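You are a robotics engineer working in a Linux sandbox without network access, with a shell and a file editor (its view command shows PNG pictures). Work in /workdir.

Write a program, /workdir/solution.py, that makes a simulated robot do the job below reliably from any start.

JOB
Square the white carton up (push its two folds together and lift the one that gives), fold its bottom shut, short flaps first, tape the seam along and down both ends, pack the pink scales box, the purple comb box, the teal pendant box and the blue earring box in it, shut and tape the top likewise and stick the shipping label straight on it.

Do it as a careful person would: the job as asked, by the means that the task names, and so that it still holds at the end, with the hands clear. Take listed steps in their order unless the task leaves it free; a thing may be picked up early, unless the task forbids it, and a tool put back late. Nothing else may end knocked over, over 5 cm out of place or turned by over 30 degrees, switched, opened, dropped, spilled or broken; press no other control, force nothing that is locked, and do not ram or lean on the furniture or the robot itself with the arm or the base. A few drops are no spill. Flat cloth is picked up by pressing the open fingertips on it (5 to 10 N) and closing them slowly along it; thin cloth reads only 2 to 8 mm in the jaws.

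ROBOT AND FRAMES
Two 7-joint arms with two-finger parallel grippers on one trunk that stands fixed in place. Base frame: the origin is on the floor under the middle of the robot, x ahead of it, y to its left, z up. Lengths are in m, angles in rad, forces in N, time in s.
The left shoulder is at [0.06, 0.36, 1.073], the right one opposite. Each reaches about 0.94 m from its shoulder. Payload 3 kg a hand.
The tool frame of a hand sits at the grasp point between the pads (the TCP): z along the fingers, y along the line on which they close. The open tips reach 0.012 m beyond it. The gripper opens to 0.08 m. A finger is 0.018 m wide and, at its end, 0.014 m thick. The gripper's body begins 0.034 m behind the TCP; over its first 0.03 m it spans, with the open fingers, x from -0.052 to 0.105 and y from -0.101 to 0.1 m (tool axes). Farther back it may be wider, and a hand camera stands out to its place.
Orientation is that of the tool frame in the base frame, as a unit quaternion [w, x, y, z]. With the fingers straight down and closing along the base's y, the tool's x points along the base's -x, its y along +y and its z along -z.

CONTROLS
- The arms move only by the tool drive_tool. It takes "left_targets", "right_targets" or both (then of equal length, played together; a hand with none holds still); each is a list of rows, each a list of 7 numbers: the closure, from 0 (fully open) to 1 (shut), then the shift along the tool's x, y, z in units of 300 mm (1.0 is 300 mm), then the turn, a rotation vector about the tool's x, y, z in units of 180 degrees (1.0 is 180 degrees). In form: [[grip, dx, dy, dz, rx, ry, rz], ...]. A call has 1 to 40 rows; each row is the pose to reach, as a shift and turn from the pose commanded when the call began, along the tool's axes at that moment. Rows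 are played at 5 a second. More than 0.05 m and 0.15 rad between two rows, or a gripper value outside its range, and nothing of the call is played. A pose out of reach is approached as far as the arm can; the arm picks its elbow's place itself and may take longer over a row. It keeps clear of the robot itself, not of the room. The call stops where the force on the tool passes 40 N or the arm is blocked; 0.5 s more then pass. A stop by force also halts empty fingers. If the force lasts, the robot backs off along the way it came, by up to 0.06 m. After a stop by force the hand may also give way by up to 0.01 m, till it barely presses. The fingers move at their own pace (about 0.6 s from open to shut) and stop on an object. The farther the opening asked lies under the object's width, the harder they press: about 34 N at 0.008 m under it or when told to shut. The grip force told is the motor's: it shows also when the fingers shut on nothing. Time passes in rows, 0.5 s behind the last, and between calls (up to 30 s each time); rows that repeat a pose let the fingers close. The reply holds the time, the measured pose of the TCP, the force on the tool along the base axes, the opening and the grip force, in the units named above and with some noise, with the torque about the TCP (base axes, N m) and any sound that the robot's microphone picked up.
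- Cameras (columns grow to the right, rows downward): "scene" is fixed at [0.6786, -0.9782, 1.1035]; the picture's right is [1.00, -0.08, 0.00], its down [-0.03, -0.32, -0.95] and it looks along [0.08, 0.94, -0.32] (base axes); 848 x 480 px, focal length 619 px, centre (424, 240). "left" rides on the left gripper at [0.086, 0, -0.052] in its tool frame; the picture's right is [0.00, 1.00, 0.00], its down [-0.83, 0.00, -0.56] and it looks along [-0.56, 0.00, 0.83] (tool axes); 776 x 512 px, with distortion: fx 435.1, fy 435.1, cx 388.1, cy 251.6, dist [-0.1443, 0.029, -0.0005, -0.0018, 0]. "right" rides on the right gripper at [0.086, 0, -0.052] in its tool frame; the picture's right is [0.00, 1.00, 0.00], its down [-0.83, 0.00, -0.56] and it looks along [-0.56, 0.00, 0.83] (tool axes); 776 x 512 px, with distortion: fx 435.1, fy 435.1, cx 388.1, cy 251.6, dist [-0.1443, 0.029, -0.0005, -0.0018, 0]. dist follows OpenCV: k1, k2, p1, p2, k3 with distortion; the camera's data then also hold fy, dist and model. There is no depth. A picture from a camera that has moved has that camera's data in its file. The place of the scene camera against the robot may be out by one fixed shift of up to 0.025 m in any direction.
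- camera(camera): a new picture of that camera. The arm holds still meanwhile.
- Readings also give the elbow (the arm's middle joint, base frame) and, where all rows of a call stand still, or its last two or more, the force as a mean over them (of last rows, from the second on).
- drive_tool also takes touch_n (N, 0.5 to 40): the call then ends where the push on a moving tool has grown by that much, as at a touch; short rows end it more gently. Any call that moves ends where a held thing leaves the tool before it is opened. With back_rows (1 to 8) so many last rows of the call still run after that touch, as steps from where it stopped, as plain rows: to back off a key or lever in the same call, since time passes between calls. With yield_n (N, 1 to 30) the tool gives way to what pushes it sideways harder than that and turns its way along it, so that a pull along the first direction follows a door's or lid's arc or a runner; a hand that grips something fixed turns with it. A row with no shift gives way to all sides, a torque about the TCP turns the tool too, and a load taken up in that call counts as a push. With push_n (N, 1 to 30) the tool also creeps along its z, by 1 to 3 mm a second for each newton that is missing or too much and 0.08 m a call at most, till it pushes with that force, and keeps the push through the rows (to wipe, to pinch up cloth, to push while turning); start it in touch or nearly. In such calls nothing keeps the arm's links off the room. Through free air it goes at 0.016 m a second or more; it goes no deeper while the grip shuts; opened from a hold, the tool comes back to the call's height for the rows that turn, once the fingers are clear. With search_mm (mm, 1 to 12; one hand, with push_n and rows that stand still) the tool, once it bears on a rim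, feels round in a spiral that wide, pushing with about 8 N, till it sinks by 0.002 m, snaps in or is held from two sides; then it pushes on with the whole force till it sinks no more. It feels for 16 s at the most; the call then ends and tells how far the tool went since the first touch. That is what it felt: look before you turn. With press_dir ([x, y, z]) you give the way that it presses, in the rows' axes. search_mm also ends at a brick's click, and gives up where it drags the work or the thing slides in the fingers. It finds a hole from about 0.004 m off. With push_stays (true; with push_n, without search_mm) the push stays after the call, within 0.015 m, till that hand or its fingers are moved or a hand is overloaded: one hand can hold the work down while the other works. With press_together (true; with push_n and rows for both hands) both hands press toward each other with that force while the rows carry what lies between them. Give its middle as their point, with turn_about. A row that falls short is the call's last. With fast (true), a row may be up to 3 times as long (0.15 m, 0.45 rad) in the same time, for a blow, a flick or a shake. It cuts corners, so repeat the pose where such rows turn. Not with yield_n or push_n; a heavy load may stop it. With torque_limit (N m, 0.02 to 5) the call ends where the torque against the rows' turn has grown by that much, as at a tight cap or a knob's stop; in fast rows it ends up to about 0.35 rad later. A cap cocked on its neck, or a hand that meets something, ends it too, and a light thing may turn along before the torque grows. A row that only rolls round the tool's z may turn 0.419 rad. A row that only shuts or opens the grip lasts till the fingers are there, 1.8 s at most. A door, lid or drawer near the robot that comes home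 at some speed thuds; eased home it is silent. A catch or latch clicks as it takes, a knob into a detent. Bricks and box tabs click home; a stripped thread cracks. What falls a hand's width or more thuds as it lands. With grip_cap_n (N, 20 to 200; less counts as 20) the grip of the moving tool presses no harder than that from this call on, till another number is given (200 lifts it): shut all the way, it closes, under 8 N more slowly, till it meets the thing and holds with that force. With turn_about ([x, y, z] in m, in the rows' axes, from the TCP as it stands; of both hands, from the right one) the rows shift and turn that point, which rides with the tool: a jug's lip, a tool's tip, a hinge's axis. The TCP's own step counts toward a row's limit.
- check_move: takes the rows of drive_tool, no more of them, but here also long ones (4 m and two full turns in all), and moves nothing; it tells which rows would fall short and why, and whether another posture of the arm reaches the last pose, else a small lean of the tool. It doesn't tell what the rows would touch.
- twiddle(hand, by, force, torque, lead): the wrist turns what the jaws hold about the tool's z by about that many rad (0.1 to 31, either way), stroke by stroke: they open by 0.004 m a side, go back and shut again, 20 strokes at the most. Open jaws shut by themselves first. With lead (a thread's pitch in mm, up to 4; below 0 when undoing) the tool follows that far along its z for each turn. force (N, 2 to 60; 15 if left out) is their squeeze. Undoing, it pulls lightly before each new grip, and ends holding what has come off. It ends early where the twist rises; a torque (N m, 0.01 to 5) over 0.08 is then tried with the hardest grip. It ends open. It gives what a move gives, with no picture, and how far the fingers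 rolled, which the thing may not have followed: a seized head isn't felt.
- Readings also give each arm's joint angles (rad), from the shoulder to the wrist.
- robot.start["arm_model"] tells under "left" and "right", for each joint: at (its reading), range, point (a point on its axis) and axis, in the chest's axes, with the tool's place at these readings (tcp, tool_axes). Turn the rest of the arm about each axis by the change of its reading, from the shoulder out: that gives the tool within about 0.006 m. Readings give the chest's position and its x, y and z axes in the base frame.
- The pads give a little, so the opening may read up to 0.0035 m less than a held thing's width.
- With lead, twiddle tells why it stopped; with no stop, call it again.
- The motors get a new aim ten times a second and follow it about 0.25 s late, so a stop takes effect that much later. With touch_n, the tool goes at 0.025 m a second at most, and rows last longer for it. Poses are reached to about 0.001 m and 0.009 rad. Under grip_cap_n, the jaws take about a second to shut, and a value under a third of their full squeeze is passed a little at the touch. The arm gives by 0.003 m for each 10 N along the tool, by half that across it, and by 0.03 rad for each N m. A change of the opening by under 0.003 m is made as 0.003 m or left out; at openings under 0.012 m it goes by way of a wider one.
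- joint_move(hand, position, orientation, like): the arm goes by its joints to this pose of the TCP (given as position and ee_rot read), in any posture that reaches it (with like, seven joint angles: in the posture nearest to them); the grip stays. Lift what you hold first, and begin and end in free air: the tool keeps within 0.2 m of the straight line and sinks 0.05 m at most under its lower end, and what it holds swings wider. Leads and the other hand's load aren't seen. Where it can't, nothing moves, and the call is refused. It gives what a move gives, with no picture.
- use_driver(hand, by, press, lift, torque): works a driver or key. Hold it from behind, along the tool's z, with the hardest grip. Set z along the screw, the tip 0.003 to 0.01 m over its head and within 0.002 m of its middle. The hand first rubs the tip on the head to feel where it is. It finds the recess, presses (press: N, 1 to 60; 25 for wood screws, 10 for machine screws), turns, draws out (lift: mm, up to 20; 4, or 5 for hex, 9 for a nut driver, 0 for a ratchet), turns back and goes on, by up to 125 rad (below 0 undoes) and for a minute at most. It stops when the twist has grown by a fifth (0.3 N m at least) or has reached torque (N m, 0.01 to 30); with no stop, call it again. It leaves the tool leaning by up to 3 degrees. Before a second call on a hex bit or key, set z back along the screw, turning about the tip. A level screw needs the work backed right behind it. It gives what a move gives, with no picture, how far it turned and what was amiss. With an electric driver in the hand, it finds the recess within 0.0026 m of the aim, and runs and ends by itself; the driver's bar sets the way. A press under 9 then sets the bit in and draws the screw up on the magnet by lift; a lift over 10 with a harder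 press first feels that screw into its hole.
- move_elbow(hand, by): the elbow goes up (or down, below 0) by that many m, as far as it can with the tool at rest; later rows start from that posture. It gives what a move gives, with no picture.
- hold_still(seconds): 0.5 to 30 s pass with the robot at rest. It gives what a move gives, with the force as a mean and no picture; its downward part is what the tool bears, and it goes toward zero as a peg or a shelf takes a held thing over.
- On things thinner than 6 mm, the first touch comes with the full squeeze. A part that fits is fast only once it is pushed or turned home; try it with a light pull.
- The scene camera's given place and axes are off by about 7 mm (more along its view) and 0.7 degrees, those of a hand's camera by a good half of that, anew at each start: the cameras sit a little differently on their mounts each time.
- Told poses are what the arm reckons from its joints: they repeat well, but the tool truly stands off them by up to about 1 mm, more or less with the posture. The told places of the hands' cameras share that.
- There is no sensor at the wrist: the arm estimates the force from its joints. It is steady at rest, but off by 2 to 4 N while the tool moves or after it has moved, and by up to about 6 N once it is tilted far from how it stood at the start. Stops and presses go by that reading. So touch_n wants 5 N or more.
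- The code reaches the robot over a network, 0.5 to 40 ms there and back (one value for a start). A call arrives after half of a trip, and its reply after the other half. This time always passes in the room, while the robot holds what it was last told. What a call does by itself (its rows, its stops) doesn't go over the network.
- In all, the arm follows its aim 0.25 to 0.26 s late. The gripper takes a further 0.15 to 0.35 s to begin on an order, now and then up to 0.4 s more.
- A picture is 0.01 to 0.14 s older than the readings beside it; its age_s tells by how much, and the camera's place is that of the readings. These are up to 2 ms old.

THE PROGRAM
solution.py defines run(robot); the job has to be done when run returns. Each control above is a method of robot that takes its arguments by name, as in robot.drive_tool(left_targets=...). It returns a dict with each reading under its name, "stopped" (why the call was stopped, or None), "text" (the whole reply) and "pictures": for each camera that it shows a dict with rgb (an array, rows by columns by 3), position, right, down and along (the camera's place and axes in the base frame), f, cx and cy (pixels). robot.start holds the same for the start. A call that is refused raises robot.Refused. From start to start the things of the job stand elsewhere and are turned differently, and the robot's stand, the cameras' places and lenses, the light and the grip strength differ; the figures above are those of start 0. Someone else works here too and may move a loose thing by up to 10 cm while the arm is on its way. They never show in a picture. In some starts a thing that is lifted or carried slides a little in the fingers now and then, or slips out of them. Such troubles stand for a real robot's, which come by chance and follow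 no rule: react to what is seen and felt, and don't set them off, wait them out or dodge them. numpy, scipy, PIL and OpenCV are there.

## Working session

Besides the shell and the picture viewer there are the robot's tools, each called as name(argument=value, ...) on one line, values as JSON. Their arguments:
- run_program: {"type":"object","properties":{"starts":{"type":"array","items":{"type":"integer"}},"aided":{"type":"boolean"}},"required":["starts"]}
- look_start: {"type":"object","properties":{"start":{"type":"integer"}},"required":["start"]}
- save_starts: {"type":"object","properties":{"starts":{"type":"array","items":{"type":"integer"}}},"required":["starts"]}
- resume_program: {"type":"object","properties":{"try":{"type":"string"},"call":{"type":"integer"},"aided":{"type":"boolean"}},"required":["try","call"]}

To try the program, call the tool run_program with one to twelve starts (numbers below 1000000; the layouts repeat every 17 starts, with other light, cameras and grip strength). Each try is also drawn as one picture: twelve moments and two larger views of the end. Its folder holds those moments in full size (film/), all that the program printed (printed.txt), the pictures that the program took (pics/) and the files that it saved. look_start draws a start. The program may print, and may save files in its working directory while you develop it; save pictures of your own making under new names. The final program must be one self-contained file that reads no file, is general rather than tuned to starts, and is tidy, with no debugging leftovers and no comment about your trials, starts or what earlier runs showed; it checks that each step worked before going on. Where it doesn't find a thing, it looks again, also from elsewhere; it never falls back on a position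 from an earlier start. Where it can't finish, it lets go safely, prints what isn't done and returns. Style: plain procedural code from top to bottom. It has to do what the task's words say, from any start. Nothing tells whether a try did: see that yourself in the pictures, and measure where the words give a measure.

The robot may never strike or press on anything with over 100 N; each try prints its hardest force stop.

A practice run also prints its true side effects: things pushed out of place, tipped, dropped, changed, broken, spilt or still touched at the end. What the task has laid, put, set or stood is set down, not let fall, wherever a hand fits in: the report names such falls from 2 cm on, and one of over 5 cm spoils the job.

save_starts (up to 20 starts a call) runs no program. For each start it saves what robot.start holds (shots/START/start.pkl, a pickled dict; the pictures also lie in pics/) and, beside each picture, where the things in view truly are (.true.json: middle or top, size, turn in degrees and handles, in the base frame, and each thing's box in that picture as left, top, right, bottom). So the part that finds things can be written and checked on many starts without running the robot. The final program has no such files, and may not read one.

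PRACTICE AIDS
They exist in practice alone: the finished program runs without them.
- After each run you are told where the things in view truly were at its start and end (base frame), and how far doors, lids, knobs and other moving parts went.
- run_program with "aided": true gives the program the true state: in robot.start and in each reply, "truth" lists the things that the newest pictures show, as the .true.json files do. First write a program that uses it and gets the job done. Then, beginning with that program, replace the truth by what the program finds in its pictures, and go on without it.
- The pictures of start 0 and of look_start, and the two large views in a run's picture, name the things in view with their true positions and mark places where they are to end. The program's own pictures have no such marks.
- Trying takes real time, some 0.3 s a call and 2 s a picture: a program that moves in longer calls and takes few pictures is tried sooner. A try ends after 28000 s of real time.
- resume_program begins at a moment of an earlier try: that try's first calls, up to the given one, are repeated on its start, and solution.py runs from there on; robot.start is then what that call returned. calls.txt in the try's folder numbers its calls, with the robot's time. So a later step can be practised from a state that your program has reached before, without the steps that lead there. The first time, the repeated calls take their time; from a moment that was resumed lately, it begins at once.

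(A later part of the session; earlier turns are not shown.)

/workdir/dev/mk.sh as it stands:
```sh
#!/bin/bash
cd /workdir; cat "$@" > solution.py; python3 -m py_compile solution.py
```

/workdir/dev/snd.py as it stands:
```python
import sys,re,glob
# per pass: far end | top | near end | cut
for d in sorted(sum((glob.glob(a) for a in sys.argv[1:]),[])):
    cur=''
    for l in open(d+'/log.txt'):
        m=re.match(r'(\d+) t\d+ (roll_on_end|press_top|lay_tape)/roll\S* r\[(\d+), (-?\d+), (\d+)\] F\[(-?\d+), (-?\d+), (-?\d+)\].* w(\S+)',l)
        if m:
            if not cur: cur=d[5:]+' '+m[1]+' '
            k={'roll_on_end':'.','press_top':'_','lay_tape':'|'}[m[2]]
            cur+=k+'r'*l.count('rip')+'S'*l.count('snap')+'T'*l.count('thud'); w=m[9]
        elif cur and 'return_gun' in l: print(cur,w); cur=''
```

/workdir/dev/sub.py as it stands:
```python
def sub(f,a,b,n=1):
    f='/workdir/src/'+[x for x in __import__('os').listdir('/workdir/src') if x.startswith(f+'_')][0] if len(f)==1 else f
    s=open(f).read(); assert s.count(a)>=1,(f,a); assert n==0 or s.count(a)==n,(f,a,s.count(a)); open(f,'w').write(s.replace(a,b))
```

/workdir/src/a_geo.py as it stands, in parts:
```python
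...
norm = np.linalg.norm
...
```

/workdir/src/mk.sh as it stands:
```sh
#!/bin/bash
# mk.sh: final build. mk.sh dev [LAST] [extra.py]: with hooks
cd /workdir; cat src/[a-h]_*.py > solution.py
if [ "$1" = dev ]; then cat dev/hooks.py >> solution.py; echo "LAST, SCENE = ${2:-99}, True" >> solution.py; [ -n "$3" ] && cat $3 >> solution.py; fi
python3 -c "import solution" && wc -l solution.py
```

```bash
cd /workdir && cat src/d_things.py src/e_boxes.py
```

```text
# ---------------------------------------------------------------- the things on the table

TABLE = 0.74  # height of the table top
BOXES = {"pink": (0.1, 0.055, 0.032), "purple": (0.11, 0.05, 0.024), "teal": (0.07, 0.05, 0.028),
         "blue": (0.055, 0.05, 0.03)}

# The carton's lowest and highest corner at each stage, from the middle of its walls.
SHAPES = {"flat": ([-0.136, -0.207, -0.007], [0.136, 0.207, 0.003]),
          "lying": ([-0.136, -0.0888, -0.1235], [0.136, 0.0888, 0.1235]),
          "standing": ([-0.1235, -0.0888, -0.136], [0.1235, 0.0888, 0.136]),
          "bottom up": ([-0.1235, -0.0888, -0.136], [0.1235, 0.0888, 0.0535]),
          "on end": ([-0.136, -0.0888, -0.1235], [0.0535, 0.0888, 0.1235]),
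          "open": ([-0.1235, -0.0888, -0.052], [0.1235, 0.0888, 0.136]),
          "shut": ([-0.1235, -0.0888, -0.052], [0.1235, 0.0888, 0.0535])}

# What each thing looks like, and the room it takes as blocks (lowest and highest corner), in its own frame.
models = {name: [block(name, size)] for name, size in BOXES.items()}
models["gun"] = [drum("teal", 0.0345, 0.0092, 0.0365, 0.0259, 0.026),
                 block("teal", (0.121, 0.019, 0.032), (-0.092, -0.017, 0), 0.006)]
models["label"] = [block("paper", (0.114, 0.076, 0.0002), spacing=0.004),
                   block("black", (0.118, 0.12, 0.075), (0.03, 0, -0.0375), 0.016)]
solids = {name: [(-np.array(size) / 2, np.array(size) / 2)] for name, size in BOXES.items()}
solids["gun"] = [([-0.153, -0.028, -0.029], [-0.03, -0.005, 0.017]), ([-0.035, -0.045, -0.029], [0.09, 0.03, 0.029]),
                 ([-0.002, 0.03, -0.029], [0.074, 0.063, 0.029]), ([0.09, -0.063, -0.029], [0.154, 0.03, 0.029])]
solids["label"] = [([-0.03, -0.06, -0.075], [0.09, 0.06, 0.002]), ([-0.057, -0.04, -0.004], [-0.03, 0.04, 0.002])]

things = {}  # the poses of the things that are on the table
cameras = {}


def look(hand):
    ask("camera", camera=hand)
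    return make_view(latest["pictures"][hand], width(hand), cameras[hand])


def see(name, views, radius=0.13):
    """Looks for a thing around its last place. Notes its pose and returns True if it is there."""
    last = things[name]
    spread, step = {"gun": (180, 0.008), "label": (60, 0.008), "carton": (45, 0.012)}.get(name, (90, 0.008))
    best = search(views, models[name], last[:3, 3], radius, yaw_of(last) + np.arange(-spread, spread, 9), step)
    unmoved = refine(views, models[name], last, step / 2)
    found, fit = unmoved if unmoved[1] > max(0.45, best[1] - 0.1) else best
    if fit > 0.45:
        things[name] = found
    return fit > 0.45


def locate(name, hand, height=0.98):
    """Finds a thing from above its last place, else from places along the table."""
    x, y = things[name][:2, 3]
    spots = [(min(x - 0.02 - 0.8 * (height - 0.98), 0.74), y, height, 0.13)] + [(0.56, y + dy, 1.1, 0.45) for dy in (0, 0.18, -0.18)]
    for x, y, z, radius in spots:
        spot = pose([x, y, z], axes())
        if reachable(hand, spot):
            travel(height, **{hand: spot})
            view = look(hand)
            if see(name, [view], radius):
                return view
    raise Trouble(f"the {name} {'box ' * (name in BOXES)}is not to be seen")


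def shape_carton(stage, T):
    """Notes the carton's stage and place. Flaps are narrower than their walls; those on top are left out."""
    low, high = np.array(SHAPES[stage])
    colour, points, first, second = block("white", high - low, (low + high) / 2)
    along, up, top = {"flat": (1, 0, 1), "lying": (2, 0, 0.11), "on end": (2, 0, 0.11)}.get(stage, (0, 2, 0.048))
    points[abs(points[:, up]) > 0.054, along] *= 1 - 0.004 / high[along]
    if stage == "flat":  # it gapes a little toward its right fold
        points[:, 2] -= 0.02 * points[:, 1] * (points[:, 2] > -0.006)
    keep = points[:, 2] < top
    models["carton"] = [(colour, points[keep], first[keep], second[keep])]
    solids["carton"] = [(low, high)]
    things["carton"] = at_height(T, TABLE - low[2])


def locate_carton():
    """Both hands stand off at the erect carton's sides and look at it."""
    for height, lean, radius in ((0.93, 85, 0.12), (1.05, 68, 0.25)):
        x, y = things["carton"][:2, 3]
        spots = {hand: pose([x, min(y + side * 0.28, 0.17), height], axes(side * 90, lean)) for hand, side in SIDE.items()}
        tuck_elbow(spots["left"])
        travel(0, **spots)
        views = [look(hand) for hand in HANDS]
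        rough, _ = search(views, models["carton"], things["carton"][:3, 3], radius, np.arange(-45, 45, 9), 0.012)
        (left, left_fit), (right, right_fit) = (refine([view], models["carton"], rough, 0.01) for view in views)
        if min(left_fit, right_fit) > 0.4 and close(left, right, 0.035, 8):
            things["carton"] = between(left, right, 0.5)
            return things["carton"]
    raise Trouble("the carton does not have the shape it should")


def survey():
    """Calibrates the hand cameras and finds everything on the table."""
    pictures = {hand: [latest["pictures"][hand]] for hand in HANDS}
    for x, left, right in ((0.55, 0.3, -0.5), (0.62, 0.12, -0.26)):
        move(pose([x, left, 1.08], axes()), pose([x, right, 1.08], axes()), rest=1)
        for hand in HANDS:
            ask("camera", camera=hand)
            pictures[hand].append(latest["pictures"][hand])
    views = {}
    for hand in HANDS:
        cameras[hand] = calibrate(pictures[hand], width(hand))
        views[hand] = [make_view(picture, width(hand), cameras[hand]) for picture in pictures[hand][1:]]
    shape_carton("flat", placed(0.7, -0.2, 0))
    things["gun"] = placed(0.75, -0.5, TABLE + 0.029)
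    things["label"] = placed(0.8, 0.15, TABLE + 0.075)
    things.update({name: placed(0.72, 0.2, TABLE + size[2] / 2) for name, size in BOXES.items()})
    for name in things:
        hand = "right" if name in ("carton", "gun") else "left"
        if not see(name, views[hand], 0.3):
            locate(name, hand, 1.05)


# ---------------------------------------------------------------- keeping clear

def cloud(blocks, spacing=0.012):
    """Points that fill blocks."""
    return np.concatenate([np.stack(np.meshgrid(*[np.linspace(a, b, int((b - a) / spacing) + 2) for a, b in zip(*corners)]),
                                    axis=-1).reshape(-1, 3) for corners in blocks])


BODY = np.concatenate([cloud([([-0.025, -0.102, -0.11], [0.025, 0.102, -0.036]),
                              ([-0.052, -0.02, -0.098], [-0.025, 0.02, -0.058]),
                              ([0.025, -0.015, -0.072], [0.108, 0.015, -0.034])]),
                       cloud([([-0.045, -0.045, -0.22], [0.045, 0.045, -0.11])], 0.025)])
FINGER = cloud([([-0.009, 0, -0.015], [0.009, 0.014, 0.012]), ([-0.01, 0, -0.036], [0.01, 0.026, -0.018])])


def hand_points(T, opening):
    finger = FINGER + opening / 2 * Y
    return apply(T, np.concatenate([BODY, finger, finger * [1, -1, 1]]))


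def obstacles(*names):
    return [(things[name], low, high) for name in names for low, high in solids[name]]


def others(name):
    """All that stands on the table but one thing, and the board at the table's far side."""
    return obstacles(*(other for other in things if other != name)) + [(np.eye(4), [0.96, -0.45, 0], [2, 0.1, 2])]


def gap(points, blocks):
    """The least distance of points from blocks; below 0 where they reach into one."""
    least = np.inf
    for T, low, high in blocks:
        local = (points - T[:3, 3]) @ T[:3, :3]
        outside = np.maximum(low - local, local - high)
        least = min(least, (norm(np.maximum(outside, 0), axis=1) + np.minimum(outside.max(1), 0)).min())
    return least


# ---------------------------------------------------------------- the boxes

WORK = placed(0.645, -0.138, 0)  # where the erect carton stands: both hands reach all round it
CARRY = 0.98  # a height at which a held box passes over the open flaps

# The hand fits into the carton only across its middle, 0.028 m to one side, so the boxes are stacked there. For each:
# that side, where its middle goes across the carton, how high its bottom is, and how far above that it is held.
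STACK = {"pink": (1, 0, 0.004, 0.023), "purple": (1, 0, 0.036, 0.016),
         "teal": (-1, -0.036, 0.06, 0.016), "blue": (1, 0.036, 0.06, 0.016)}


def box_grasp(name, B, blocks, room=0.006):
    """The grasp with the most room for the left hand on a box at B, or None. The wrist keeps off the open flaps."""
    side, across, _, hold = STACK[name]
    best = None
    for yaw in yaw_of(B) + np.arange(-360, 361, 180):
        T = tips([*B[:2, 3], TABLE + hold], axes(yaw), (0.028 - side * across, 0, 0))
        if -170 < yaw < 70 and T[1, 3] > WORK[1, 3] + 0.23 and reachable("left", T) and reachable("left", at_height(T, CARRY)):
            free = min(gap(hand_points(T, BOXES[name][1] + 0.016), blocks), 0.02 - abs(yaw - 60 * side) * 1e-5)
            if free > room:
                best, room = T, free
    return best


def drag_path(name, keep_out, to_grasp):
    """Tool poses that slide a box under two fingertips out of keep_out and, if asked, to where it can be grasped."""
    B, blocks, outline = things[name], others(name), cloud(solids[name])
    x, y, z = B[:3, 3]
    length, _, height = BOXES[name]

    def is_free(T):
        points = hand_points(T, 0.02)
        return (-170 < np.degrees(to_numbers(T)[5]) < 70 and reachable("left", T)
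                and min(gap(points, blocks), points[:, 2].min() - TABLE) > 0.008)

    spots = [(tilt, tips(apply(B, [end * (length / 2 - 0.022), across, height / 2]), axes(yaw, lean) @ rot(X, tilt),
                         (-0.009 * np.sign(lean), 0.024 * np.sign(tilt), 0.012)))
             for across in (0, -0.012, 0.012)
             for lean, tilt in ((0, 0), (-15, 0), (20, 0), (-30, 0), (0, -15), (0, 15), (-25, -15), (-25, 15), (40, 0))
             for end in (0, -1, 1) for yaw in (0, -30, 30, -60, 60, -90, -120, -150)]
    spots = [(tilt, T) for tilt, T in spots if is_free(T) and is_free(raised(T, 0.05))]
    shifts = np.arange(-0.2, 0.201, 0.02)
    changes = sorted(((dx, dy, turn) for dx in shifts for dy in shifts for turn in range(-60, 61, 30)),
                     key=lambda change: np.hypot(*change[:2]) + abs(change[2]) / 1500)
    room = min(0.005, gap(apply(B, outline), blocks) - 0.001)
    for dx, dy, turn in changes:
        goal = placed(x + dx, y + dy, z, yaw_of(B) + turn)
        if x + dx < min(x, 0.62) or y + dy > max(y, 0.32) or gap(apply(goal, outline), blocks + keep_out) < 0.012:
            continue
        slides = [between(B, goal, share) for share in np.linspace(0, 1, 9)]
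        if all(gap(apply(T, outline), blocks) > room for T in slides) and (
                not to_grasp or box_grasp(name, goal, blocks + keep_out, 0.012) is not None):
            for tilt, spot in spots:  # a tilted hand bears with one finger, which cannot turn the box
                path = [T @ inv(B) @ spot for T in slides]
                if not (tilt and turn) and all(map(is_free, path[::-1])):
                    return path
    return None


def next_drag(name, keep_out, to_grasp):
    """The box to slide, and its path: the given box if it can go, else the nearest one that can make way for it."""
    for wanted in sorted({True, to_grasp}, reverse=True):
        path = drag_path(name, keep_out, wanted)
        if path:
            return name, path
    for size in (1, 0.7):
        around = [(pose(things[name][:3, 3]), size * np.array([-0.11, -0.2, -1]), size * np.array([0.11, 0.16, 0.005]))]
        for other in sorted(set(BOXES) & set(things) - {name}, key=lambda other: norm((things[other] - things[name])[:2, 3])):
            path = gap(apply(things[other], cloud(solids[other])), around) < 0 and drag_path(other, keep_out + around, False)
            if path:
                return other, path
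    raise Trouble(f"there is no room to take the {name} box")


def hover(name, hand, T, height):
    """Goes to T and looks again. True if the thing is still about where it was."""
    before = things[name]
    travel(height, **{hand: T})
    if see(name, [look(hand)]) and norm((things[name] - before)[:3, 3]) < 0.02:
        return close(before, things[name], 0.008, 8)
    move(**{hand: at_height(T, height)})
    locate(name, hand, height)
    return False


def drag_box(name, path):
    before = things[name]
    grip(left=0.02)
    if not hover(name, "left", raised(path[0], 0.04), CARRY):
        return
    path = [pose(things[name][:3, 3] - before[:3, 3]) @ T for T in path]
    move(left=raised(path[0], 0.01), step=0.01, touch_n=6)
    if move(left=raised(path[0], -0.006), step=0.002, touch_n=5):
        height = aims["left"][2, 3] - 0.0025
        move(left=[at_height(T, height) for T in path], step=0.008, turn=0.06, rest=1)
        things[name] = path[-1] @ inv(path[0]) @ things[name]
    move(left=raised(aims["left"], 0.05))
    locate(name, "left")


def clear_boxes(keep_out):
    """Slides the boxes out of the given blocks."""
    for _ in range(12):
        gaps = {name: gap(apply(things[name], cloud(solids[name])), keep_out) for name in BOXES}
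        name = min(gaps, key=gaps.get)
        if gaps[name] > 0:
            return
        drag_box(*next_drag(name, keep_out, False))
    raise Trouble("the boxes are in the carton's way")


def pick_box(name):
    view = locate(name, "left")
    for other in set(BOXES) & set(things) - {name}:
        see(other, [view])
    for _ in range(10):
        grasp = box_grasp(name, things[name], others(name))
        if grasp is None:
            drag_box(*next_drag(name, [], True))
            continue
        before = things[name]
        grip(left=BOXES[name][1] + 0.016)
        if not hover(name, "left", raised(grasp, 0.045), CARRY):
            continue
        grasp = things[name] @ inv(before) @ grasp
        move(left=raised(grasp, 0.035))
        if not move(left=grasp, step=0.004, rest=1, touch_n=6):
            grip(left=0, grip_cap_n=20)
            if abs(width("left") - BOXES[name][1]) < 0.007:
                return
            grip(left=0.07)
        locate(name, "left")
    raise Trouble(f"the {name} box could not be grasped")


def stow_box(name):
    """Carries the held box into the carton and sets it on the stack. Down on the floor, a tilt keeps the wrist clear."""
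    side, _, bottom, hold = STACK[name]
    tilt = 7 if bottom < 0.01 else 0
    K, R = at_height(things["carton"], TABLE), rot(Y, tilt) @ axes(side * 90)
    place = K @ pose([-0.001 * tilt, side * 0.028, bottom + hold + 0.0004 * tilt], R)
    travel(CARRY, left=at_height(K @ pose(0.028 * Y, R), CARRY))
    for off in (0, -0.006, 0.006, -0.012, 0.012):  # the carton rocks on its seam, so its rim may stand to one side
        entry = pose(side * off * Y) @ place
        move(left=at_height(entry, CARRY - 0.02), rest=1)
        touched = move(left=[at_height(entry, TABLE + 0.12), raised(place, 0.012)], step=0.005, touch_n=9)
        if not touched or aims["left"][2, 3] < TABLE + 0.11:
            break
    else:
        raise Trouble("the hand does not fit into the carton")
    if aims["left"][2, 3] < place[2, 3] + 0.014:
        move(left=at_height(place, TABLE + 0.028), step=0.002, touch_n=5)
    grip(left=BOXES[name][1] + 0.012)
    move(left=at_height(place, CARRY - 0.02), step=0.02)


def in_carton(name):
    """Looks into the open carton from above for a box's colour."""
    K = things["carton"]
    travel(CARRY - 0.02, left=at_height(K, CARRY) @ pose([0, 0, 0], axes(90 * STACK[name][0])))
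    spots = apply(K, cloud([([-0.11, -0.075, 0], [0.11, 0.075, 0])], 0.005))
    return np.nansum(sample(look("left"), name, spots) > 0.5) > 30


def pack_boxes():
    true_up("open")
    park("right")
    for name in BOXES:
        for _ in range(6):
            try:
                pick_box(name)
                stow_box(name)
            except Slipped:
                grip(left=BOXES[name][1] + 0.012)
            things[name] = placed(*aims["left"][:2, 3], TABLE + BOXES[name][2] / 2)
            if in_carton(name):
                break
        else:
            raise Trouble(f"the {name} box could not be packed")
        del things[name]
```

```bash
cd /workdir && cat src/f_carton.py src/h_run.py; cat dev/hooks.py
```

```text
# ---------------------------------------------------------------- squaring and turning the carton

def at_folds(F, left, right, leans=(8, -12), depths=(0.008, 0.008)):
    """Both hands' poses with the fingers' inner edges, so far from their tips, at points (y, z) over the table."""
    return [at_height(F, TABLE) @ tips([0, *point], axes(side * 90, lean), (0.009, 0, 0.012 - depth))
            for side, point, lean, depth in zip((1, -1), (left, right), leans, depths)]


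def squeeze():
    return (force("left")[1] - force("right")[1]) / 2


def locate_flat():
    y = things["carton"][1, 3]
    travel(1, **{hand: pose([0.6, y + side * 0.19, 1], axes()) for hand, side in SIDE.items()})
    if not see("carton", [look(hand) for hand in HANDS]):
        park("left")
        locate("carton", "right", 1.08)


def lay_out():
    """Slides the flat carton, and any box in its way, so that there is room at both folds and at the work place."""
    fixed, outline = obstacles("gun", "label"), cloud(solids["carton"], 0.02)

    def worth(F):
        hands = np.concatenate([hand_points(T, 0.05) for T in at_folds(F, (0.216, 0.01), (-0.216, 0.01))])
        points = np.concatenate([hands, apply(F, outline)])
        crowding = sum(max(F[1, 3] + 0.3 - things[name][1, 3], 0) for name in BOXES)
        return min(gap(points, fixed), 0.015) - 0.02 * crowding - 0.01 * abs(F[1, 3] - WORK[1, 3]) - 0.0005 * abs(yaw_of(F))

    for _ in range(4):
        F = things["carton"]
        goal = max((placed(WORK[0, 3], y, F[2, 3], yaw) for y in np.arange(-0.33, -0.1, 0.005) for yaw in (0, -5, 5)), key=worth)
        clear_boxes([(goal, [-0.145, -0.21, -1], [0.145, 0.212, 0.01]), (goal, [-0.05, 0, -1], [0.05, 0.245, 0.01]),
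                     (WORK, [-0.14, -0.1, 0], [0.24, 0.105, 0.93])])
        if close(F, goal, 0.008, 3):
            return
        grip(0.004, 0.004)
        pair = [tips(apply(F, [-0.02, side * 0.155, 0.011]), rot(Y, -12) @ axes(side * 58)) for side in (1, -1)]
        travel(0.92, left=raised(pair[0], 0.07), right=raised(pair[1], 0.07))
        for hand, T in zip(HANDS, pair):
            move(**{hand: raised(T, 0.008)}, step=0.006, touch_n=8)
            move(**{hand: raised(aims[hand], -0.02)}, step=0.002, touch_n=5)
        pair = [raised(aims[hand], -0.003) for hand in HANDS]
        move_both([pair] + [[between(F, goal, share) @ inv(F) @ T for T in pair] for share in np.linspace(0.1, 1, 10)],
                  step=0.006, turn=0.04, rest=1)
        things["carton"] = goal
        locate_flat()
    raise Trouble("the flat carton could not be laid out")


# While the carton opens, its bottom corner stays on the table and both folds rise. Each line gives:
# the slope of the long and of the short wall, the hands' leans, how far along its wall each hand is,
# how deep below the fingertips each bears, how far the corner has slid, and the slack at each hand.
OPENING = np.array([[0, 0, 8, -12, 0.24, 0.17, 0.008, 0.008, 0, 0],
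                    [0, 20, 8, -12, 0.24, 0.17, 0.008, 0.008, 0, 0],
                    [0, 33, 12, -8, 0.24, 0.17, 0.008, 0.008, 0, 0.001],
                    [15, 40, 25, 8, 0.24, 0.17, 0.008, 0.008, 0.015, 0.003],
                    [26, 54, 38, 15, 0.24, 0.17, 0.008, 0.008, 0.05, 0.002],
                    [34, 66, 52, 25, 0.24, 0.17, 0.008, 0.008, 0.09, 0.003],
                    [45, 72, 65, 40, 0.235, 0.17, 0.004, 0.004, 0.13, 0.004],
                    [57, 75, 75, 58, 0.225, 0.165, 0, 0, 0.13, 0.004],
                    [68, 45, 78, 58, 0.225, 0.165, 0, 0, 0.13, 0.004],
                    [70, 20, 78, 52, 0.225, 0.165, 0, 0, 0.13, 0.004]])


def heading(degrees):
    return np.array([np.cos(np.radians(degrees)), np.sin(np.radians(degrees))])


def open_tube(F, half):
    """With fingers pressing both folds, half from F, opens the carton past square and leaves it lying. False if it stays flat."""
    def pair(long, short, left_lean, right_lean, left, right, left_depth, right_depth, slid, slack):
        corner = np.array([half - 0.24 + slid, 0.009])
        return at_folds(F, corner + left * heading(long) + [slack, 0],
                        corner + (right + 2 * half - 0.41) * heading(180 - short) - [slack, 0],
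                        (left_lean, right_lean), (left_depth, right_depth))

    def follow(lines):
        move_both([pair(*line) for a, b in zip(lines, lines[1:]) for line in np.linspace(a, b, 13)[1:]], rest=2)

    def upright(slope, slack):
        left = np.array([half - 0.106, 0.009]) + 0.225 * heading(slope)
        return at_folds(F, left, left + (0.1775 + slack) * heading(slope + 90), (85, 85), (0, 0))

    before = squeeze()
    follow(OPENING[:3])
    if squeeze() > before + 6:
        follow(OPENING[2::-1])
        move(*at_folds(F, (0.215, 0.012), (-0.215, 0.012)), step=0.004)
        return False
    follow(OPENING[2:8])
    inward, before = 0.0015 * unit(aims["right"][:3, 3] - aims["left"][:3, 3]), squeeze()
    for _ in range(8):
        move(pose(inward) @ aims["left"], pose(-inward) @ aims["right"], rest=2)
        if squeeze() > before + 6:
            break
    ask("hold_still", seconds=4)  # the creases take a set
    follow(OPENING[7:])
    move(right=pose(-0.03 * Y) @ aims["right"], step=0.005)
    move(right=upright(90, 0.03)[1])
    move(left=[upright(slope, 0)[0] for slope in np.linspace(70, 90, 11)], rest=2)
    move(right=upright(90, -0.001)[1], step=0.005, rest=2)
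    move(*(pose(0.03 * side * Y) @ aims[hand] for hand, side in SIDE.items()), step=0.005, rest=2)
    shape_carton("lying", F @ pose([0, half - 0.1945, 0]))
    return True


def press_folds():
    """Brings the fingers against both folds of the flat carton. Returns its pose and the folds' distance from its middle."""
    for _ in range(4):
        lay_out()
        F = things["carton"]
        grip(0.05, 0.05)
        left, right = at_folds(F, (0.215, 0.07), (-0.215, 0.07))
        tuck_elbow(left)
        travel(0.95, left=left, right=right)
        see("carton", [look(hand) for hand in HANDS])
        if close(F, things["carton"], 0.012, 4):
            if not (move(*at_folds(F, (0.215, 0.025), (-0.215, 0.025)), step=0.015, touch_n=8)
                    or move(*at_folds(F, (0.215, 0.01), (-0.215, 0.01)), step=0.004, rest=2, touch_n=8)):
                for half in np.arange(0.209, 0.194, -0.002):
                    move(*at_folds(F, (half, 0.01), (-half, 0.01)), rest=2)
                    if squeeze() > 7:
                        return F, half
        locate_flat()
    raise Trouble("the fingers do not meet the carton's folds")


def square_up():
    if not any(open_tube(*press_folds()) for _ in range(4)):
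        raise Trouble("neither fold gives")
    locate_carton()
    carry_carton("standing", WORK, 90, (0.05, 0), 90, 0.07)


def carry_carton(stage, goal, pitch, hold, lean, opening):
    """Presses the long walls between both hands and moves the carton to goal, just over the table, pitching it forward.

    stage is what it then is; hold (x, z) and lean say where and how the fingers then bear on it.
    """
    K, corners = things["carton"], cloud([SHAPES[stage]], 1)

    def pair(share, half, lift):
        T = between(K, goal, share) @ pose([0, 0, 0], rot(Y, pitch * (share - 1)))
        T = raised(T, TABLE + lift - apply(T, corners)[:, 2].min())
        return [T @ tips([hold[0], side * half, hold[1]], axes(side * 90, lean), (0.009 * (lean < 90), 0, 0.012))
                for side in (1, -1)]

    grip(opening, opening)
    move_both([pair(0, 0.16, 0.05), pair(0, 0.15, 0)])
    move(*pair(0, 0.096, 0), step=0.008, rest=2)
    for half in np.arange(0.087, 0.08, -0.001):
        move(*pair(0, half, 0.003), step=0.002, rest=2)
        if squeeze() > 8:
            break
    else:
        raise Trouble("the fingers do not meet the carton's walls")
    move_both([pair(share, half, 0.013 if pitch else 0.005) for share in np.linspace(0, 1, 25)], step=0.012, rest=2)
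    move(*pair(1, half, 0.002), step=0.003, rest=1)
    move(*pair(1, 0.11, 0.002), step=0.005, rest=1)
    move(*pair(1, 0.15, 0.05))
    shape_carton(stage, goal)


def true_up(stage):
    """Finds the carton and, where need be, moves it back to the work place. Returns its pose."""
    for _ in range(4):
        K = locate_carton()
        if close(at_height(K, 0), WORK, 0.008, 2.5):
            return K
        carry_carton(stage, WORK, 0, (np.clip(WORK[0, 3] + 0.015 - K[0, 3], -0.07, 0), 0.044), 77, 0.07)
    raise Trouble("the carton does not stay in its place")


def turn_over():
    shape_carton("bottom up", things["carton"])
    locate_carton()
    carry_carton("on end", pose(0.055 * X) @ WORK, 90, (0.02, 0.015), 90, 0.03)
    locate_carton()
    carry_carton("open", WORK, 90, (0.022, 0.044), 77, 0.07)


# ---------------------------------------------------------------- folding

def fold_short_flaps(C):
    """Bends both end flaps far in, each with one finger of an open hand, so that they stay flat. C: between the creases."""
    def pair(inward, z, lean, pitch):
        return [C @ tips([end * (0.1218 - inward), 0, z], rot(Y, -pitch * (end > 0)) @ axes(-90 * end, lean), (0, -0.054, 0.012))
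                for end in (-1, 1)]

    grip(0.08, 0.08)
    move(C @ pose([-0.18, 0.15, 0.15], axes(90, 30)), C @ pose([0.12, -0.16, 0.15], axes(-90, 30)))
    move(*pair(-0.015, 0.115, 20, 25))
    move(*pair(-0.015, 0.072, 20, 22), step=0.01)
    move_both([pair(0.005, 0.072, 20, 20), pair(0.02, 0.069, 20, 18), pair(0.032, 0.062, 20, 16), pair(0.042, 0.045, 20, 14),
               pair(0.042, 0.02, 18, 10)], step=0.005, rest=1)
    blocked = move_both([pair(0.04, 0, 16, 5), pair(0.038, -0.036, 15, 0), pair(0.028, -0.037, 15, 0)], step=0.003, touch_n=25)
    ask("hold_still", seconds=3)  # the creases take a set
    move_both([pair(0.038, -0.025, 15, 0), pair(0.04, 0.02, 16, 5), pair(0.042, 0.1, 20, 12)], step=0.008)
    move(C @ pose([-0.15, 0.14, 0.13], axes(90, 40)), C @ pose([0.1, -0.14, 0.13], axes(-90, 40)))
    return not blocked


def fold_long_flaps(C):
    """Bends both long flaps down flat and lets them spring back half way. False if they jam."""
    def pair(angle, off):
        radius, lean = 0.065 - angle * 0.0001, 65 - 0.1 * max(angle - 45, 0)
        y, z = [0.0868, 0.001] + radius * heading(90 + angle) + (0.0108 + off) * heading(angle)
        return [C @ tips([-0.025 * side, side * y, z], axes(side * 90, lean), (0, 0, 0.005)) for side in (1, -1)]

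    grip(0.05, 0.05)
    move_both([pair(0, 0.03), pair(0, 0.008)], rest=1)
    reached = 0
    for angle in (45, 90):
        if move_both([pair(a, 0) for a in np.linspace(reached, angle, 12)], rest=3, touch_n=20):
            break
        reached = angle
    move_both([pair(a, 0.003) for a in np.linspace(reached, 0, 12)])
    return reached == 90


def spread_long_flaps(C):
    """Bends both long flaps back upright, so that the hands fit between them again."""
    grip(0.02, 0.02)
    for y, z, step in ((0.13, 0.15, 0.04), (0.045, 0.12, 0.04), (0.045, 0.068, 0.01), (0.09, 0.068, 0.005), (0.075, 0.15, 0.01)):
        move(*(C @ tips([-0.03 * side, side * y, z], axes(side * 90, 35)) for side in (1, -1)), step=step, rest=2)


def fold_flaps(stage):
    for attempt in range(3):
        if attempt:
            spread_long_flaps(raised(true_up(stage), 0.0505))
        C = raised(true_up(stage), 0.0505)
        if fold_short_flaps(C) and fold_long_flaps(C):
            return
    raise Trouble("the flaps do not fold down")


# ---------------------------------------------------------------- the job

STEPS = [("find the things", survey),
         ("square the carton up", square_up),
         ("fold the bottom shut", lambda: fold_flaps("standing")),
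         ("tape the bottom", lambda: tape_seam("bottom up")),
         ("turn the carton over", turn_over),
         ("pack the boxes", pack_boxes),
         ("fold the top shut", lambda: fold_flaps("open")),
         ("tape the top", lambda: tape_seam("shut")),
         ("stick the label on", stick_label)]


def let_go():
    """Sets down what a hand still holds, and lifts both hands clear."""
    for hand in HANDS:
        try:
            if jaws[hand] == 0 and width(hand) > 0.01:
                move(**{hand: at_height(aims[hand], TABLE + 0.02)}, step=0.005, touch_n=6)
                grip(**{hand: width(hand) + 0.015})
            move(**{hand: aims[hand] @ pose(-0.04 * Z)}, step=0.01)
            park(hand)
        except Trouble as trouble:
            print(f"The {hand} hand is not clear, because {trouble}.")


def run(robot):
    latest.update(robot.start, robot=robot)
    for hand in HANDS:
        aims[hand], jaws[hand] = tool(hand), 0.08
    for number, (_, step) in enumerate(STEPS):
        try:
            step()
        except Trouble as trouble:
            let_go()
            print(f"Stopped because {trouble}. Not done: {', '.join(name for name, _ in STEPS[number:])}.")
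            return
    print("The carton is packed, taped and labelled.")


# ======================= development hooks =======================
import sys, json, pickle, glob, time, traceback
LOG = open("log.txt", "w"); CK = open("ck.pkl", "wb"); D = {"n": 0, "calls": 0, "T": {}, "last": {}}
NAMES = {"pink": "pink scales box", "purple": "purple comb box", "teal": "teal pendant box", "blue": "blue earring box", "gun": "teal tape gun", "label": "shipping label"}
def log(*a): print(*a, file=LOG, flush=True)
def where():
    f = sys._getframe(2); out = []
    while f and f.f_code.co_name != "run":
        if f.f_code.co_name not in ("ask", "drive", "move", "move_both", "<listcomp>", "<lambda>", "<dictcomp>", "<genexpr>", "_ask", "_see", "_look", "_wrapped"): out.append(f)
        f = f.f_back
    return "/".join(g.f_code.co_name for g in out[:2][::-1]) + ":%d" % (out[0].f_lineno if out else 0)
def carton_text(T):
    c = T.get("white carton")
    return "" if not c else "C%s y%s t%s %s" % (c["centre"], c["yaw"], c["tilt"], " ".join("%s=%d" % ("".join(w[0].upper() if w == "back" else w[0] for w in k.split()[2:4]), round(t["now"])) for k, t in sorted(T.items()) if "now" in t and abs(t["now"]) > 1.5 and k.split()[2:4] not in (["back", "wall"], ["right", "wall"])))
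def truth_changes():
    T = D["T"] = {t["name"]: t for t in latest.get("truth") or []}; out = []
    now = {"carton": carton_text(T), **{k: "%s%s y%s t%s" % (k, T[n]["centre"], T[n]["yaw"], T[n]["tilt"]) for k, n in NAMES.items() if n in T}}
    for k, s in now.items():
        if s and D["last"].get(k) != s: out.append(s); D["last"][k] = s
    return "; ".join(out).replace(", ", " ").replace(" 0.", " .").replace("[0.", "[.").replace("-0.", "-.")
_ask0, _see0, _look0 = ask, see, look
def _ask(control, **a):
    D["calls"] += 1
    try: _ask0(control, **a)
    except Trouble as e: log("REFUSED", where(), e); raise
    ch = truth_changes()
    if control != "camera":
        hs = [h for h in HANDS if h + "_targets" in a] or HANDS
        extra = [l[:140] for l in latest["text"].split("\n") if not l.startswith(("left_", "right_", "chest", "t:", "truth", "left joints", "right joints")) and l.strip()]
        extra = ["TOUCH" if "as much as was asked" in l else l for l in extra]
        log("%d t%.0f %s" % (D["calls"], latest["t"], where()), *["%s%s F%s T%.2f w%.1f e%.0f,%.0f" % (h[0], np.round(np.array(latest[h + "_position"]) * 1000).astype(int).tolist(), np.round(force(h)).astype(int).tolist(), latest[h + "_wrist_torque"][1], width(h) * 1000, latest[h + "_elbow"][1] * 100, latest[h + "_elbow"][2] * 100) for h in hs], *extra)
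    if ch: log("     =", ch)
def _see(name, views, radius=0.13):
    t0 = time.process_time(); ok = _see0(name, views, radius); T = things[name]; t = D["T"].get(NAMES.get(name)); err = ""
    if t: err = "err %s %.0f" % (np.round((T[:3, 3] - t["centre"]) * 1000).astype(int), (yaw_of(T) - t["yaw"] + 45) % 90 - 45)
    log("   see", name, ok, "%.2f" % D.get("fit", 0), T[:2, 3].round(4), "%.1f" % yaw_of(T), err, "%.1fs" % (time.process_time() - t0))
    return ok
_search0 = search
def search(*a):
    r = _search0(*a); D["fit"] = r[1]; return r
def snap(cam, tag=""):
    ask("camera", camera=cam); keep(cam, tag)
def keep(cam, tag):
    D["n"] += 1; p = latest["pictures"][cam]; nm = "v%03d_%s_%s" % (D["n"], cam, tag)
    cv2.imwrite(nm + ".png", p["rgb"][..., ::-1])
    json.dump({**{k: np.asarray(v).tolist() for k, v in p.items() if k != "rgb"}, "truth": latest.get("truth"), "hands": {h: tool(h).tolist() for h in HANDS}, "opening": width(cam) if cam in HANDS else 0, "things": {k: v.tolist() for k, v in things.items()}, "camera": {k: np.asarray(v).tolist() for k, v in cameras.get(cam, {}).items()}}, open(nm + ".json", "w"))
    log("   pic", nm)
def _look(hand):
    v = _look0(hand); keep(hand, where().split("/")[-1].split(":")[0]); return v
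_refine0 = refine
def refine(views, model, *a):
    r = _refine0(views, model, *a)
    if sys._getframe(1).f_code.co_name == "<genexpr>": log("   fit %.2f" % r[1], r[0][:2, 3].round(4), "%.1f" % yaw_of(r[0]))
    return r
_print0 = print
def print(*a, **k):
    _print0(*a, **k)
    if "file" not in k: log("PRINT", *a)
_lc0 = locate_carton
def locate_carton():
    K = _lc0(); T = D["T"]; log("   carton seen", K[:2, 3].round(4), "%.1f" % yaw_of(K)); return K
_sh0 = see_handle
def see_handle():
    r = _sh0(); g = D["T"].get("teal tape gun"); log("   handle", (r[0][:3, 3] * 1000).round(), r[0][2, 0].round(3), "plate %.0f" % (r[1] * 1000), g and (apply(inv(tool("right")), g["centre"]) * 1000).round()); return r
ask, see, look = _ask, _see, _look
STATE = ("aims", "jaws", "things", "cameras", "models", "solids")
def run(robot):
    latest.update(robot.start, robot=robot); first = 0; t0 = time.time()
    for hand in HANDS: aims[hand], jaws[hand] = tool(hand), 0.08
    if latest["t"] > 0:
        best = None
        for f in sorted(glob.glob("/workdir/runs/*/ck.pkl")):
            with open(f, "rb") as fh:
                while True:
                    try: e = pickle.load(fh)
                    except Exception: break
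                    if abs(e["t"] - latest["t"]) < 20 and np.abs(np.array(e["at"]) - [latest[h + "_position"] for h in HANDS]).max() < 0.002 and (best is None or abs(e["t"] - latest["t"]) <= abs(best["t"] - latest["t"])): best = e
        first = best["step"]; D["calls"] = best["calls"]
        for k in STATE:
            if k in best: globals()[k].update(best[k])
    for number, (name, step) in list(enumerate(STEPS))[first:LAST]:
        pickle.dump({"step": number, "t": latest["t"], "calls": D["calls"], "at": [latest[h + "_position"] for h in HANDS], **{k: globals()[k] for k in STATE}}, CK); CK.flush()
        log("#### STEP %d %s at call %d t%.0f real %.0f" % (number, name, D["calls"], latest["t"], time.time() - t0))
        try:
            if number and SCENE: snap("scene", "step%d" % number)
            step()
        except Trouble as trouble:
            log("TROUBLE", trouble, [(f.name, f.lineno) for f in traceback.extract_tb(trouble.__traceback__)][1:]); log([latest[h + "_joint angles"] for h in HANDS], [latest[h + "_elbow"] for h in HANDS]); print("TROUBLE", name, trouble)
            snap("scene", "trouble"); snap("left", "trouble"); snap("right", "trouble"); return
    snap("scene", "end"); log("DONE real %.0f" % (time.time() - t0))
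```

```bash
cd /workdir && PYTHONPATH=dev python3 - <<'E'
from sub import sub
sub('g', "if plate > min(plate_before, 0.018) + 0.011 or norm(", "if min(plate_before, 0.018) + 0.011 < plate < 0.06 or norm(")
E
src/mk.sh; python3 dev/snd.py runs/087_start47; cat dev/tp.sh; cat dev/near.py
```

```text
1279 solution.py
087_start47 113 |................r.r..r|____r|rr_rrr__rrr|rrr|......................||| 32.3
087_start47 223 |................r..r.|___r|r_rrrr__rrr|rrr|.....................|S 30.7
087_start47 346 |...............r....r|____r_|rr_rrr_rrr|rrr|.............r..r..|S 29.3
087_start47 632 |............r......|___|_S__||.....................||||| 30.0
087_start47 755 |.............r...r..|___|_rrS__rr|rrr|......................|||| 32.5
087_start47 863 |.............r......|___|_S__||...................||||| 32.0
087_start47 967 |............r....rS.r..r|_____r|rr_rrr_rrrr|rr|.............r...r.rS.r||S 29.5
#!/bin/bash
# tp.sh DIR [from] [to]: compact taping log
grep -E "roll|PRINT|handle|STEP|TROUBLE|heard|lay_tape" /workdir/runs/$1/log.txt | grep -v "pic v" | sed -E 's/ t[0-9]+ / /; s/\/roll:[0-9]+//; s/ e-?[0-9]+,[0-9]+//; s/roll_on_end/end/; s/press_top/top/; s/tape_seam\///; s/heard: //; s/, /,/g' | cut -c1-110 | awk -v a=${2:-0} -v b=${3:-9999} '{if ($1+0>0) n=$1+0} n>=a && n<=b'
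import sys,re,glob
# one line per near-end pass
for d in sorted(sum((glob.glob(a) for a in sys.argv[1:]),[])):
    L=[l for l in open(d+'/log.txt')]
    i=0
    while i<len(L):
        m=re.match(r'(\d+) t\d+ roll_on_end/roll\S* r\[(\d+), (-?\d+), (\d+)\]',L[i])
        if m and int(m[2])<500:
            rows=[];gun=None;j=i
            while j<len(L) and not re.match(r'\d+ t\d+ (lay_tape|return_gun)',L[j]):
                m=re.match(r'(\d+) t\d+ roll_on_end/roll\S* r\[(\d+), (-?\d+), (\d+)\] F\[(-?\d+), (-?\d+), (-?\d+)\] T(\S+) w(\S+)',L[j])
                if m: rows.append((int(m[1]),int(m[2]),int(m[4]),int(m[5]),float(m[8]),float(m[9]),L[j].count('rip')))
                g=re.search(r'gun\[(\S+) (\S+) (\S+)\] y(\S+)',L[j])
                if g: gun=g
                j+=1
            z0=rows[0][2]; last=[r for r in rows if abs(r[2]-z0)<5][-1]
            print(d[5:],rows[0][0],'n',len(rows),'x',rows[0][1],last[1],'z',z0,'T0 %.2f'%rows[0][4],'dT',' '.join('%.2f'%(r[4]-rows[0][4]) for r in [last]+[r for r in rows if abs(r[2]-z0)>=5][-4:]),'Fx',rows[0][3],rows[-1][3],'w',rows[-1][5],'rip',''.join(str(r[6]) for r in rows if r[6] or abs(r[2]-z0)>=5),'gunyaw',gun and gun[4], 'cut', [l.split()[0] for l in L[j:j+12] if 'snap' in l and 'lay_tape' in l][:1], int(L[j].split()[0]))
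            i=j
        i+=1
```

run_program(starts=[53,54,55])

```text
start 53: the program ran to its end; ended at 1041 s after 467 calls; force stops 0; side effects: none; picture: runs/089_start53/film.png
truly, at the start (base frame, m): white carton middle [0.714, -0.199, 0.742], turned -104.0 degrees; pink scales box middle [0.788, 0.205, 0.756], turned 79.0 degrees; white carton inside top [0.671, -0.188, 0.828], turned -104.0 degrees; purple comb box middle [0.601, 0.095, 0.752], turned 98.0 degrees; teal pendant box middle [0.62, 0.264, 0.754], turned -76.0 degrees; blue earring box middle [0.693, 0.162, 0.755], turned 74.0 degrees; shipping label middle [0.824, 0.056, 0.815], turned -85.0 degrees; white carton back bottom flap middle [0.582, -0.341, 0.752], turned to 0.0 degrees (shut 90.0, open 0.0); white carton front bottom flap middle [0.623, -0.176, 0.742], turned to 0.0 degrees (shut 90.0, open 0.0); white carton right bottom flap middle [0.577, -0.376, 0.745], turned to -0.0 degrees (shut 90.0, open 0.0); white carton left bottom flap middle [0.635, -0.143, 0.749], turned to 0.0 degrees (shut 90.0, open 0.0); white carton back wall middle [0.673, -0.364, 0.752], turned to 178.0 degrees (shut 90.0, open 0.0); white carton right wall middle [0.664, -0.398, 0.745], turned to 2.0 degrees (shut 90.0, open 0.0); white carton left wall middle [0.722, -0.165, 0.749], turned to 2.0 degrees (shut 90.0, open 0.0); white carton back top flap middle [0.764, -0.387, 0.752], turned to 0.0 degrees (shut 90.0, open 0.0); white carton front top flap middle [0.805, -0.222, 0.742], turned to 0.0 degrees (shut 90.0, open 0.0)
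truly, at the end (base frame, m): white carton middle [0.642, -0.052, 0.792], turned 1.0 degrees; shipping label middle [0.648, -0.095, 0.845], turned -89.0 degrees; white carton back top flap middle [0.64, -0.182, 0.843], turned to 90.2 degrees (shut 90.0, open 0.0); white carton back wall middle [0.641, -0.225, 0.792], turned to 88.1 degrees (shut 90.0, open 0.0); white carton front top flap middle [0.643, -0.095, 0.843], turned to 90.3 degrees (shut 90.0, open 0.0); teal tape gun middle [0.816, -0.523, 0.769], turned 6.0 degrees; white carton left top flap middle [0.563, -0.142, 0.839], turned to 90.1 degrees (shut 90.0, open 0.0); label feeder middle [0.85, 0.058, 0.777], turned -85.0 degrees; white carton right top flap middle [0.72, -0.135, 0.836], turned to 94.0 degrees (shut 90.0, open 0.0); white carton left wall middle [0.52, -0.142, 0.792], turned to 91.9 degrees (shut 90.0, open 0.0)
truly, parts that move: white carton back bottom flap turns from 90 (shut) to 0 (open) degrees: 0 at the start, 0 to 90.3 on the way, 90 at the end; white carton front bottom flap turns from 90 (shut) to 0 (open) degrees: 0 at the start, 0 to 90.3 on the way, 90 at the end; white carton right bottom flap turns from 90 (shut) to 0 (open) degrees: -0 at the start, -0 to 153.4 on the way, 89.7 at the end; white carton left bottom flap turns from 90 (shut) to 0 (open) degrees: 0 at the start, 0 to 158.1 on the way, 89.7 at the end; white carton back wall turns from 90 (shut) to 0 (open) degrees: 178 at the start, 45 to 178 on the way, 88.1 at the end; white carton right wall turns from 90 (shut) to 0 (open) degrees: 2 at the start, 2 to 135 on the way, 91.9 at the end; white carton left wall turns from 90 (shut) to 0 (open) degrees: 2 at the start, 2 to 135 on the way, 91.9 at the end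; white carton back top flap turns from 90 (shut) to 0 (open) degrees: 0 at the start, 0 to 90.3 on the way, 90.2 at the end
The carton is packed, taped and labelled.

start 54: the program ran to its end; ended at 1033 s after 468 calls; force stops 0; side effects: none; picture: runs/089_start54/film.png
truly, at the start (base frame, m): white carton middle [0.704, -0.068, 0.742], turned -77.0 degrees; pink scales box middle [0.656, 0.134, 0.756], turned 73.0 degrees; white carton inside top [0.66, -0.078, 0.828], turned -77.0 degrees; purple comb box middle [0.778, 0.173, 0.752], turned -69.0 degrees; teal pendant box middle [0.65, 0.256, 0.754], turned -80.0 degrees; blue earring box middle [0.845, 0.347, 0.755], turned -12.0 degrees; shipping label middle [0.893, 0.134, 0.815], turned -108.0 degrees; white carton front bottom flap middle [0.612, -0.089, 0.742], turned to 0.0 degrees (shut 90.0, open 0.0); white carton left bottom flap middle [0.608, -0.053, 0.749], turned to 0.0 degrees (shut 90.0, open 0.0); white carton back bottom flap middle [0.65, -0.254, 0.752], turned to 0.0 degrees (shut 90.0, open 0.0); white carton left wall middle [0.696, -0.033, 0.749], turned to 2.0 degrees (shut 90.0, open 0.0); white carton back wall middle [0.742, -0.233, 0.752], turned to 178.0 degrees (shut 90.0, open 0.0); white carton right bottom flap middle [0.662, -0.287, 0.745], turned to -0.0 degrees (shut 90.0, open 0.0); white carton left top flap middle [0.783, -0.013, 0.749], turned to 0.0 degrees (shut 90.0, open 0.0); white carton front top flap middle [0.795, -0.046, 0.742], turned to 0.0 degrees (shut 90.0, open 0.0); white carton back top flap middle [0.833, -0.212, 0.752], turned to 0.0 degrees (shut 90.0, open 0.0)
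truly, at the end (base frame, m): white carton middle [0.637, -0.049, 0.792], turned 2.0 degrees; shipping label middle [0.644, -0.092, 0.845], turned -89.0 degrees; white carton back top flap middle [0.64, -0.18, 0.843], turned to 89.5 degrees (shut 90.0, open 0.0); white carton back wall middle [0.642, -0.223, 0.792], turned to 89.9 degrees (shut 90.0, open 0.0); white carton front top flap middle [0.639, -0.093, 0.843], turned to 89.5 degrees (shut 90.0, open 0.0); white carton left top flap middle [0.561, -0.139, 0.839], turned to 89.7 degrees (shut 90.0, open 0.0); teal tape gun middle [0.852, -0.453, 0.769], turned 7.0 degrees; white carton right top flap middle [0.718, -0.134, 0.839], turned to 90.3 degrees (shut 90.0, open 0.0); white carton left wall middle [0.518, -0.14, 0.792], turned to 90.1 degrees (shut 90.0, open 0.0)
truly, parts that move: white carton front bottom flap turns from 90 (shut) to 0 (open) degrees: 0 at the start, 0 to 90.3 on the way, 90 at the end; white carton left bottom flap turns from 90 (shut) to 0 (open) degrees: 0 at the start, 0 to 159.5 on the way, 89.7 at the end; white carton back bottom flap turns from 90 (shut) to 0 (open) degrees: 0 at the start, 0 to 90.3 on the way, 90 at the end; white carton left wall turns from 90 (shut) to 0 (open) degrees: 2 at the start, 2 to 135 on the way, 90.1 at the end; white carton back wall turns from 90 (shut) to 0 (open) degrees: 178 at the start, 45 to 178 on the way, 89.9 at the end; white carton right bottom flap turns from 90 (shut) to 0 (open) degrees: -0 at the start, -0.1 to 155.1 on the way, 89.7 at the end; white carton left top flap turns from 90 (shut) to 0 (open) degrees: 0 at the start, 0 to 154.3 on the way, 89.7 at the end; white carton front top flap turns from 90 (shut) to 0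 (open) degrees: 0 at the start, 0 to 89.6 on the way, 89.5 at the end
The carton is packed, taped and labelled.

start 55: the program ran to its end; ended at 1004 s after 464 calls; force stops 0; side effects: none; picture: runs/089_start55/film.png
truly, at the start (base frame, m): white carton middle [0.699, -0.071, 0.742], turned -70.0 degrees; pink scales box middle [0.737, 0.233, 0.756], turned 157.0 degrees; white carton inside top [0.657, -0.087, 0.828], turned -70.0 degrees; purple comb box middle [0.665, 0.41, 0.752], turned 21.0 degrees; teal pendant box middle [0.621, 0.277, 0.754], turned 9.0 degrees; blue earring box middle [0.86, 0.366, 0.755], turned -175.0 degrees; shipping label middle [0.881, 0.157, 0.815], turned -95.0 degrees; white carton back bottom flap middle [0.669, -0.263, 0.752], turned to 0.0 degrees (shut 90.0, open 0.0); white carton front bottom flap middle [0.611, -0.103, 0.742], turned to 0.0 degrees (shut 90.0, open 0.0); white carton left bottom flap middle [0.603, -0.069, 0.749], turned to 0.0 degrees (shut 90.0, open 0.0); white carton right bottom flap middle [0.684, -0.295, 0.745], turned to -0.0 degrees (shut 90.0, open 0.0); white carton back wall middle [0.757, -0.231, 0.752], turned to 178.0 degrees (shut 90.0, open 0.0); white carton left wall middle [0.688, -0.038, 0.749], turned to 2.0 degrees (shut 90.0, open 0.0); white carton back top flap middle [0.845, -0.2, 0.752], turned to 0.0 degrees (shut 90.0, open 0.0); white carton front top flap middle [0.788, -0.04, 0.742], turned to 0.0 degrees (shut 90.0, open 0.0); white carton left top flap middle [0.772, -0.008, 0.749], turned to 0.0 degrees (shut 90.0, open 0.0)
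truly, at the end (base frame, m): white carton middle [0.641, -0.051, 0.792], turned 2.0 degrees; shipping label middle [0.645, -0.089, 0.845], turned -88.0 degrees; white carton back top flap middle [0.639, -0.181, 0.843], turned to 89.5 degrees (shut 90.0, open 0.0); white carton back wall middle [0.641, -0.224, 0.792], turned to 88.1 degrees (shut 90.0, open 0.0); white carton front top flap middle [0.642, -0.094, 0.843], turned to 89.6 degrees (shut 90.0, open 0.0); teal tape gun middle [0.813, -0.495, 0.769], turned -5.0 degrees; white carton left top flap middle [0.562, -0.141, 0.838], turned to 91.8 degrees (shut 90.0, open 0.0); white carton right top flap middle [0.72, -0.134, 0.838], turned to 91.7 degrees (shut 90.0, open 0.0); white carton left wall middle [0.519, -0.141, 0.792], turned to 91.9 degrees (shut 90.0, open 0.0)
truly, parts that move: white carton back bottom flap turns from 90 (shut) to 0 (open) degrees: 0 at the start, 0 to 90.3 on the way, 90 at the end; white carton front bottom flap turns from 90 (shut) to 0 (open) degrees: 0 at the start, 0 to 90.3 on the way, 90 at the end; white carton left bottom flap turns from 90 (shut) to 0 (open) degrees: 0 at the start, 0 to 156 on the way, 89.7 at the end; white carton right bottom flap turns from 90 (shut) to 0 (open) degrees: -0 at the start, -0.1 to 157.7 on the way, 89.7 at the end; white carton back wall turns from 90 (shut) to 0 (open) degrees: 178 at the start, 45 to 178 on the way, 88.1 at the end; white carton left wall turns from 90 (shut) to 0 (open) degrees: 2 at the start, 2 to 135 on the way, 91.9 at the end; white carton back top flap turns from 90 (shut) to 0 (open) degrees: 0 at the start, -0.5 to 89.6 on the way, 89.5 at the end; white carton front top flap turns from 90 (shut) to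 0 (open) degrees: 0 at the start, 0 to 90.3 on the way, 89.6 at the end
Laying the gun down, because the gun catches on the carton.
The carton is packed, taped and labelled.
```

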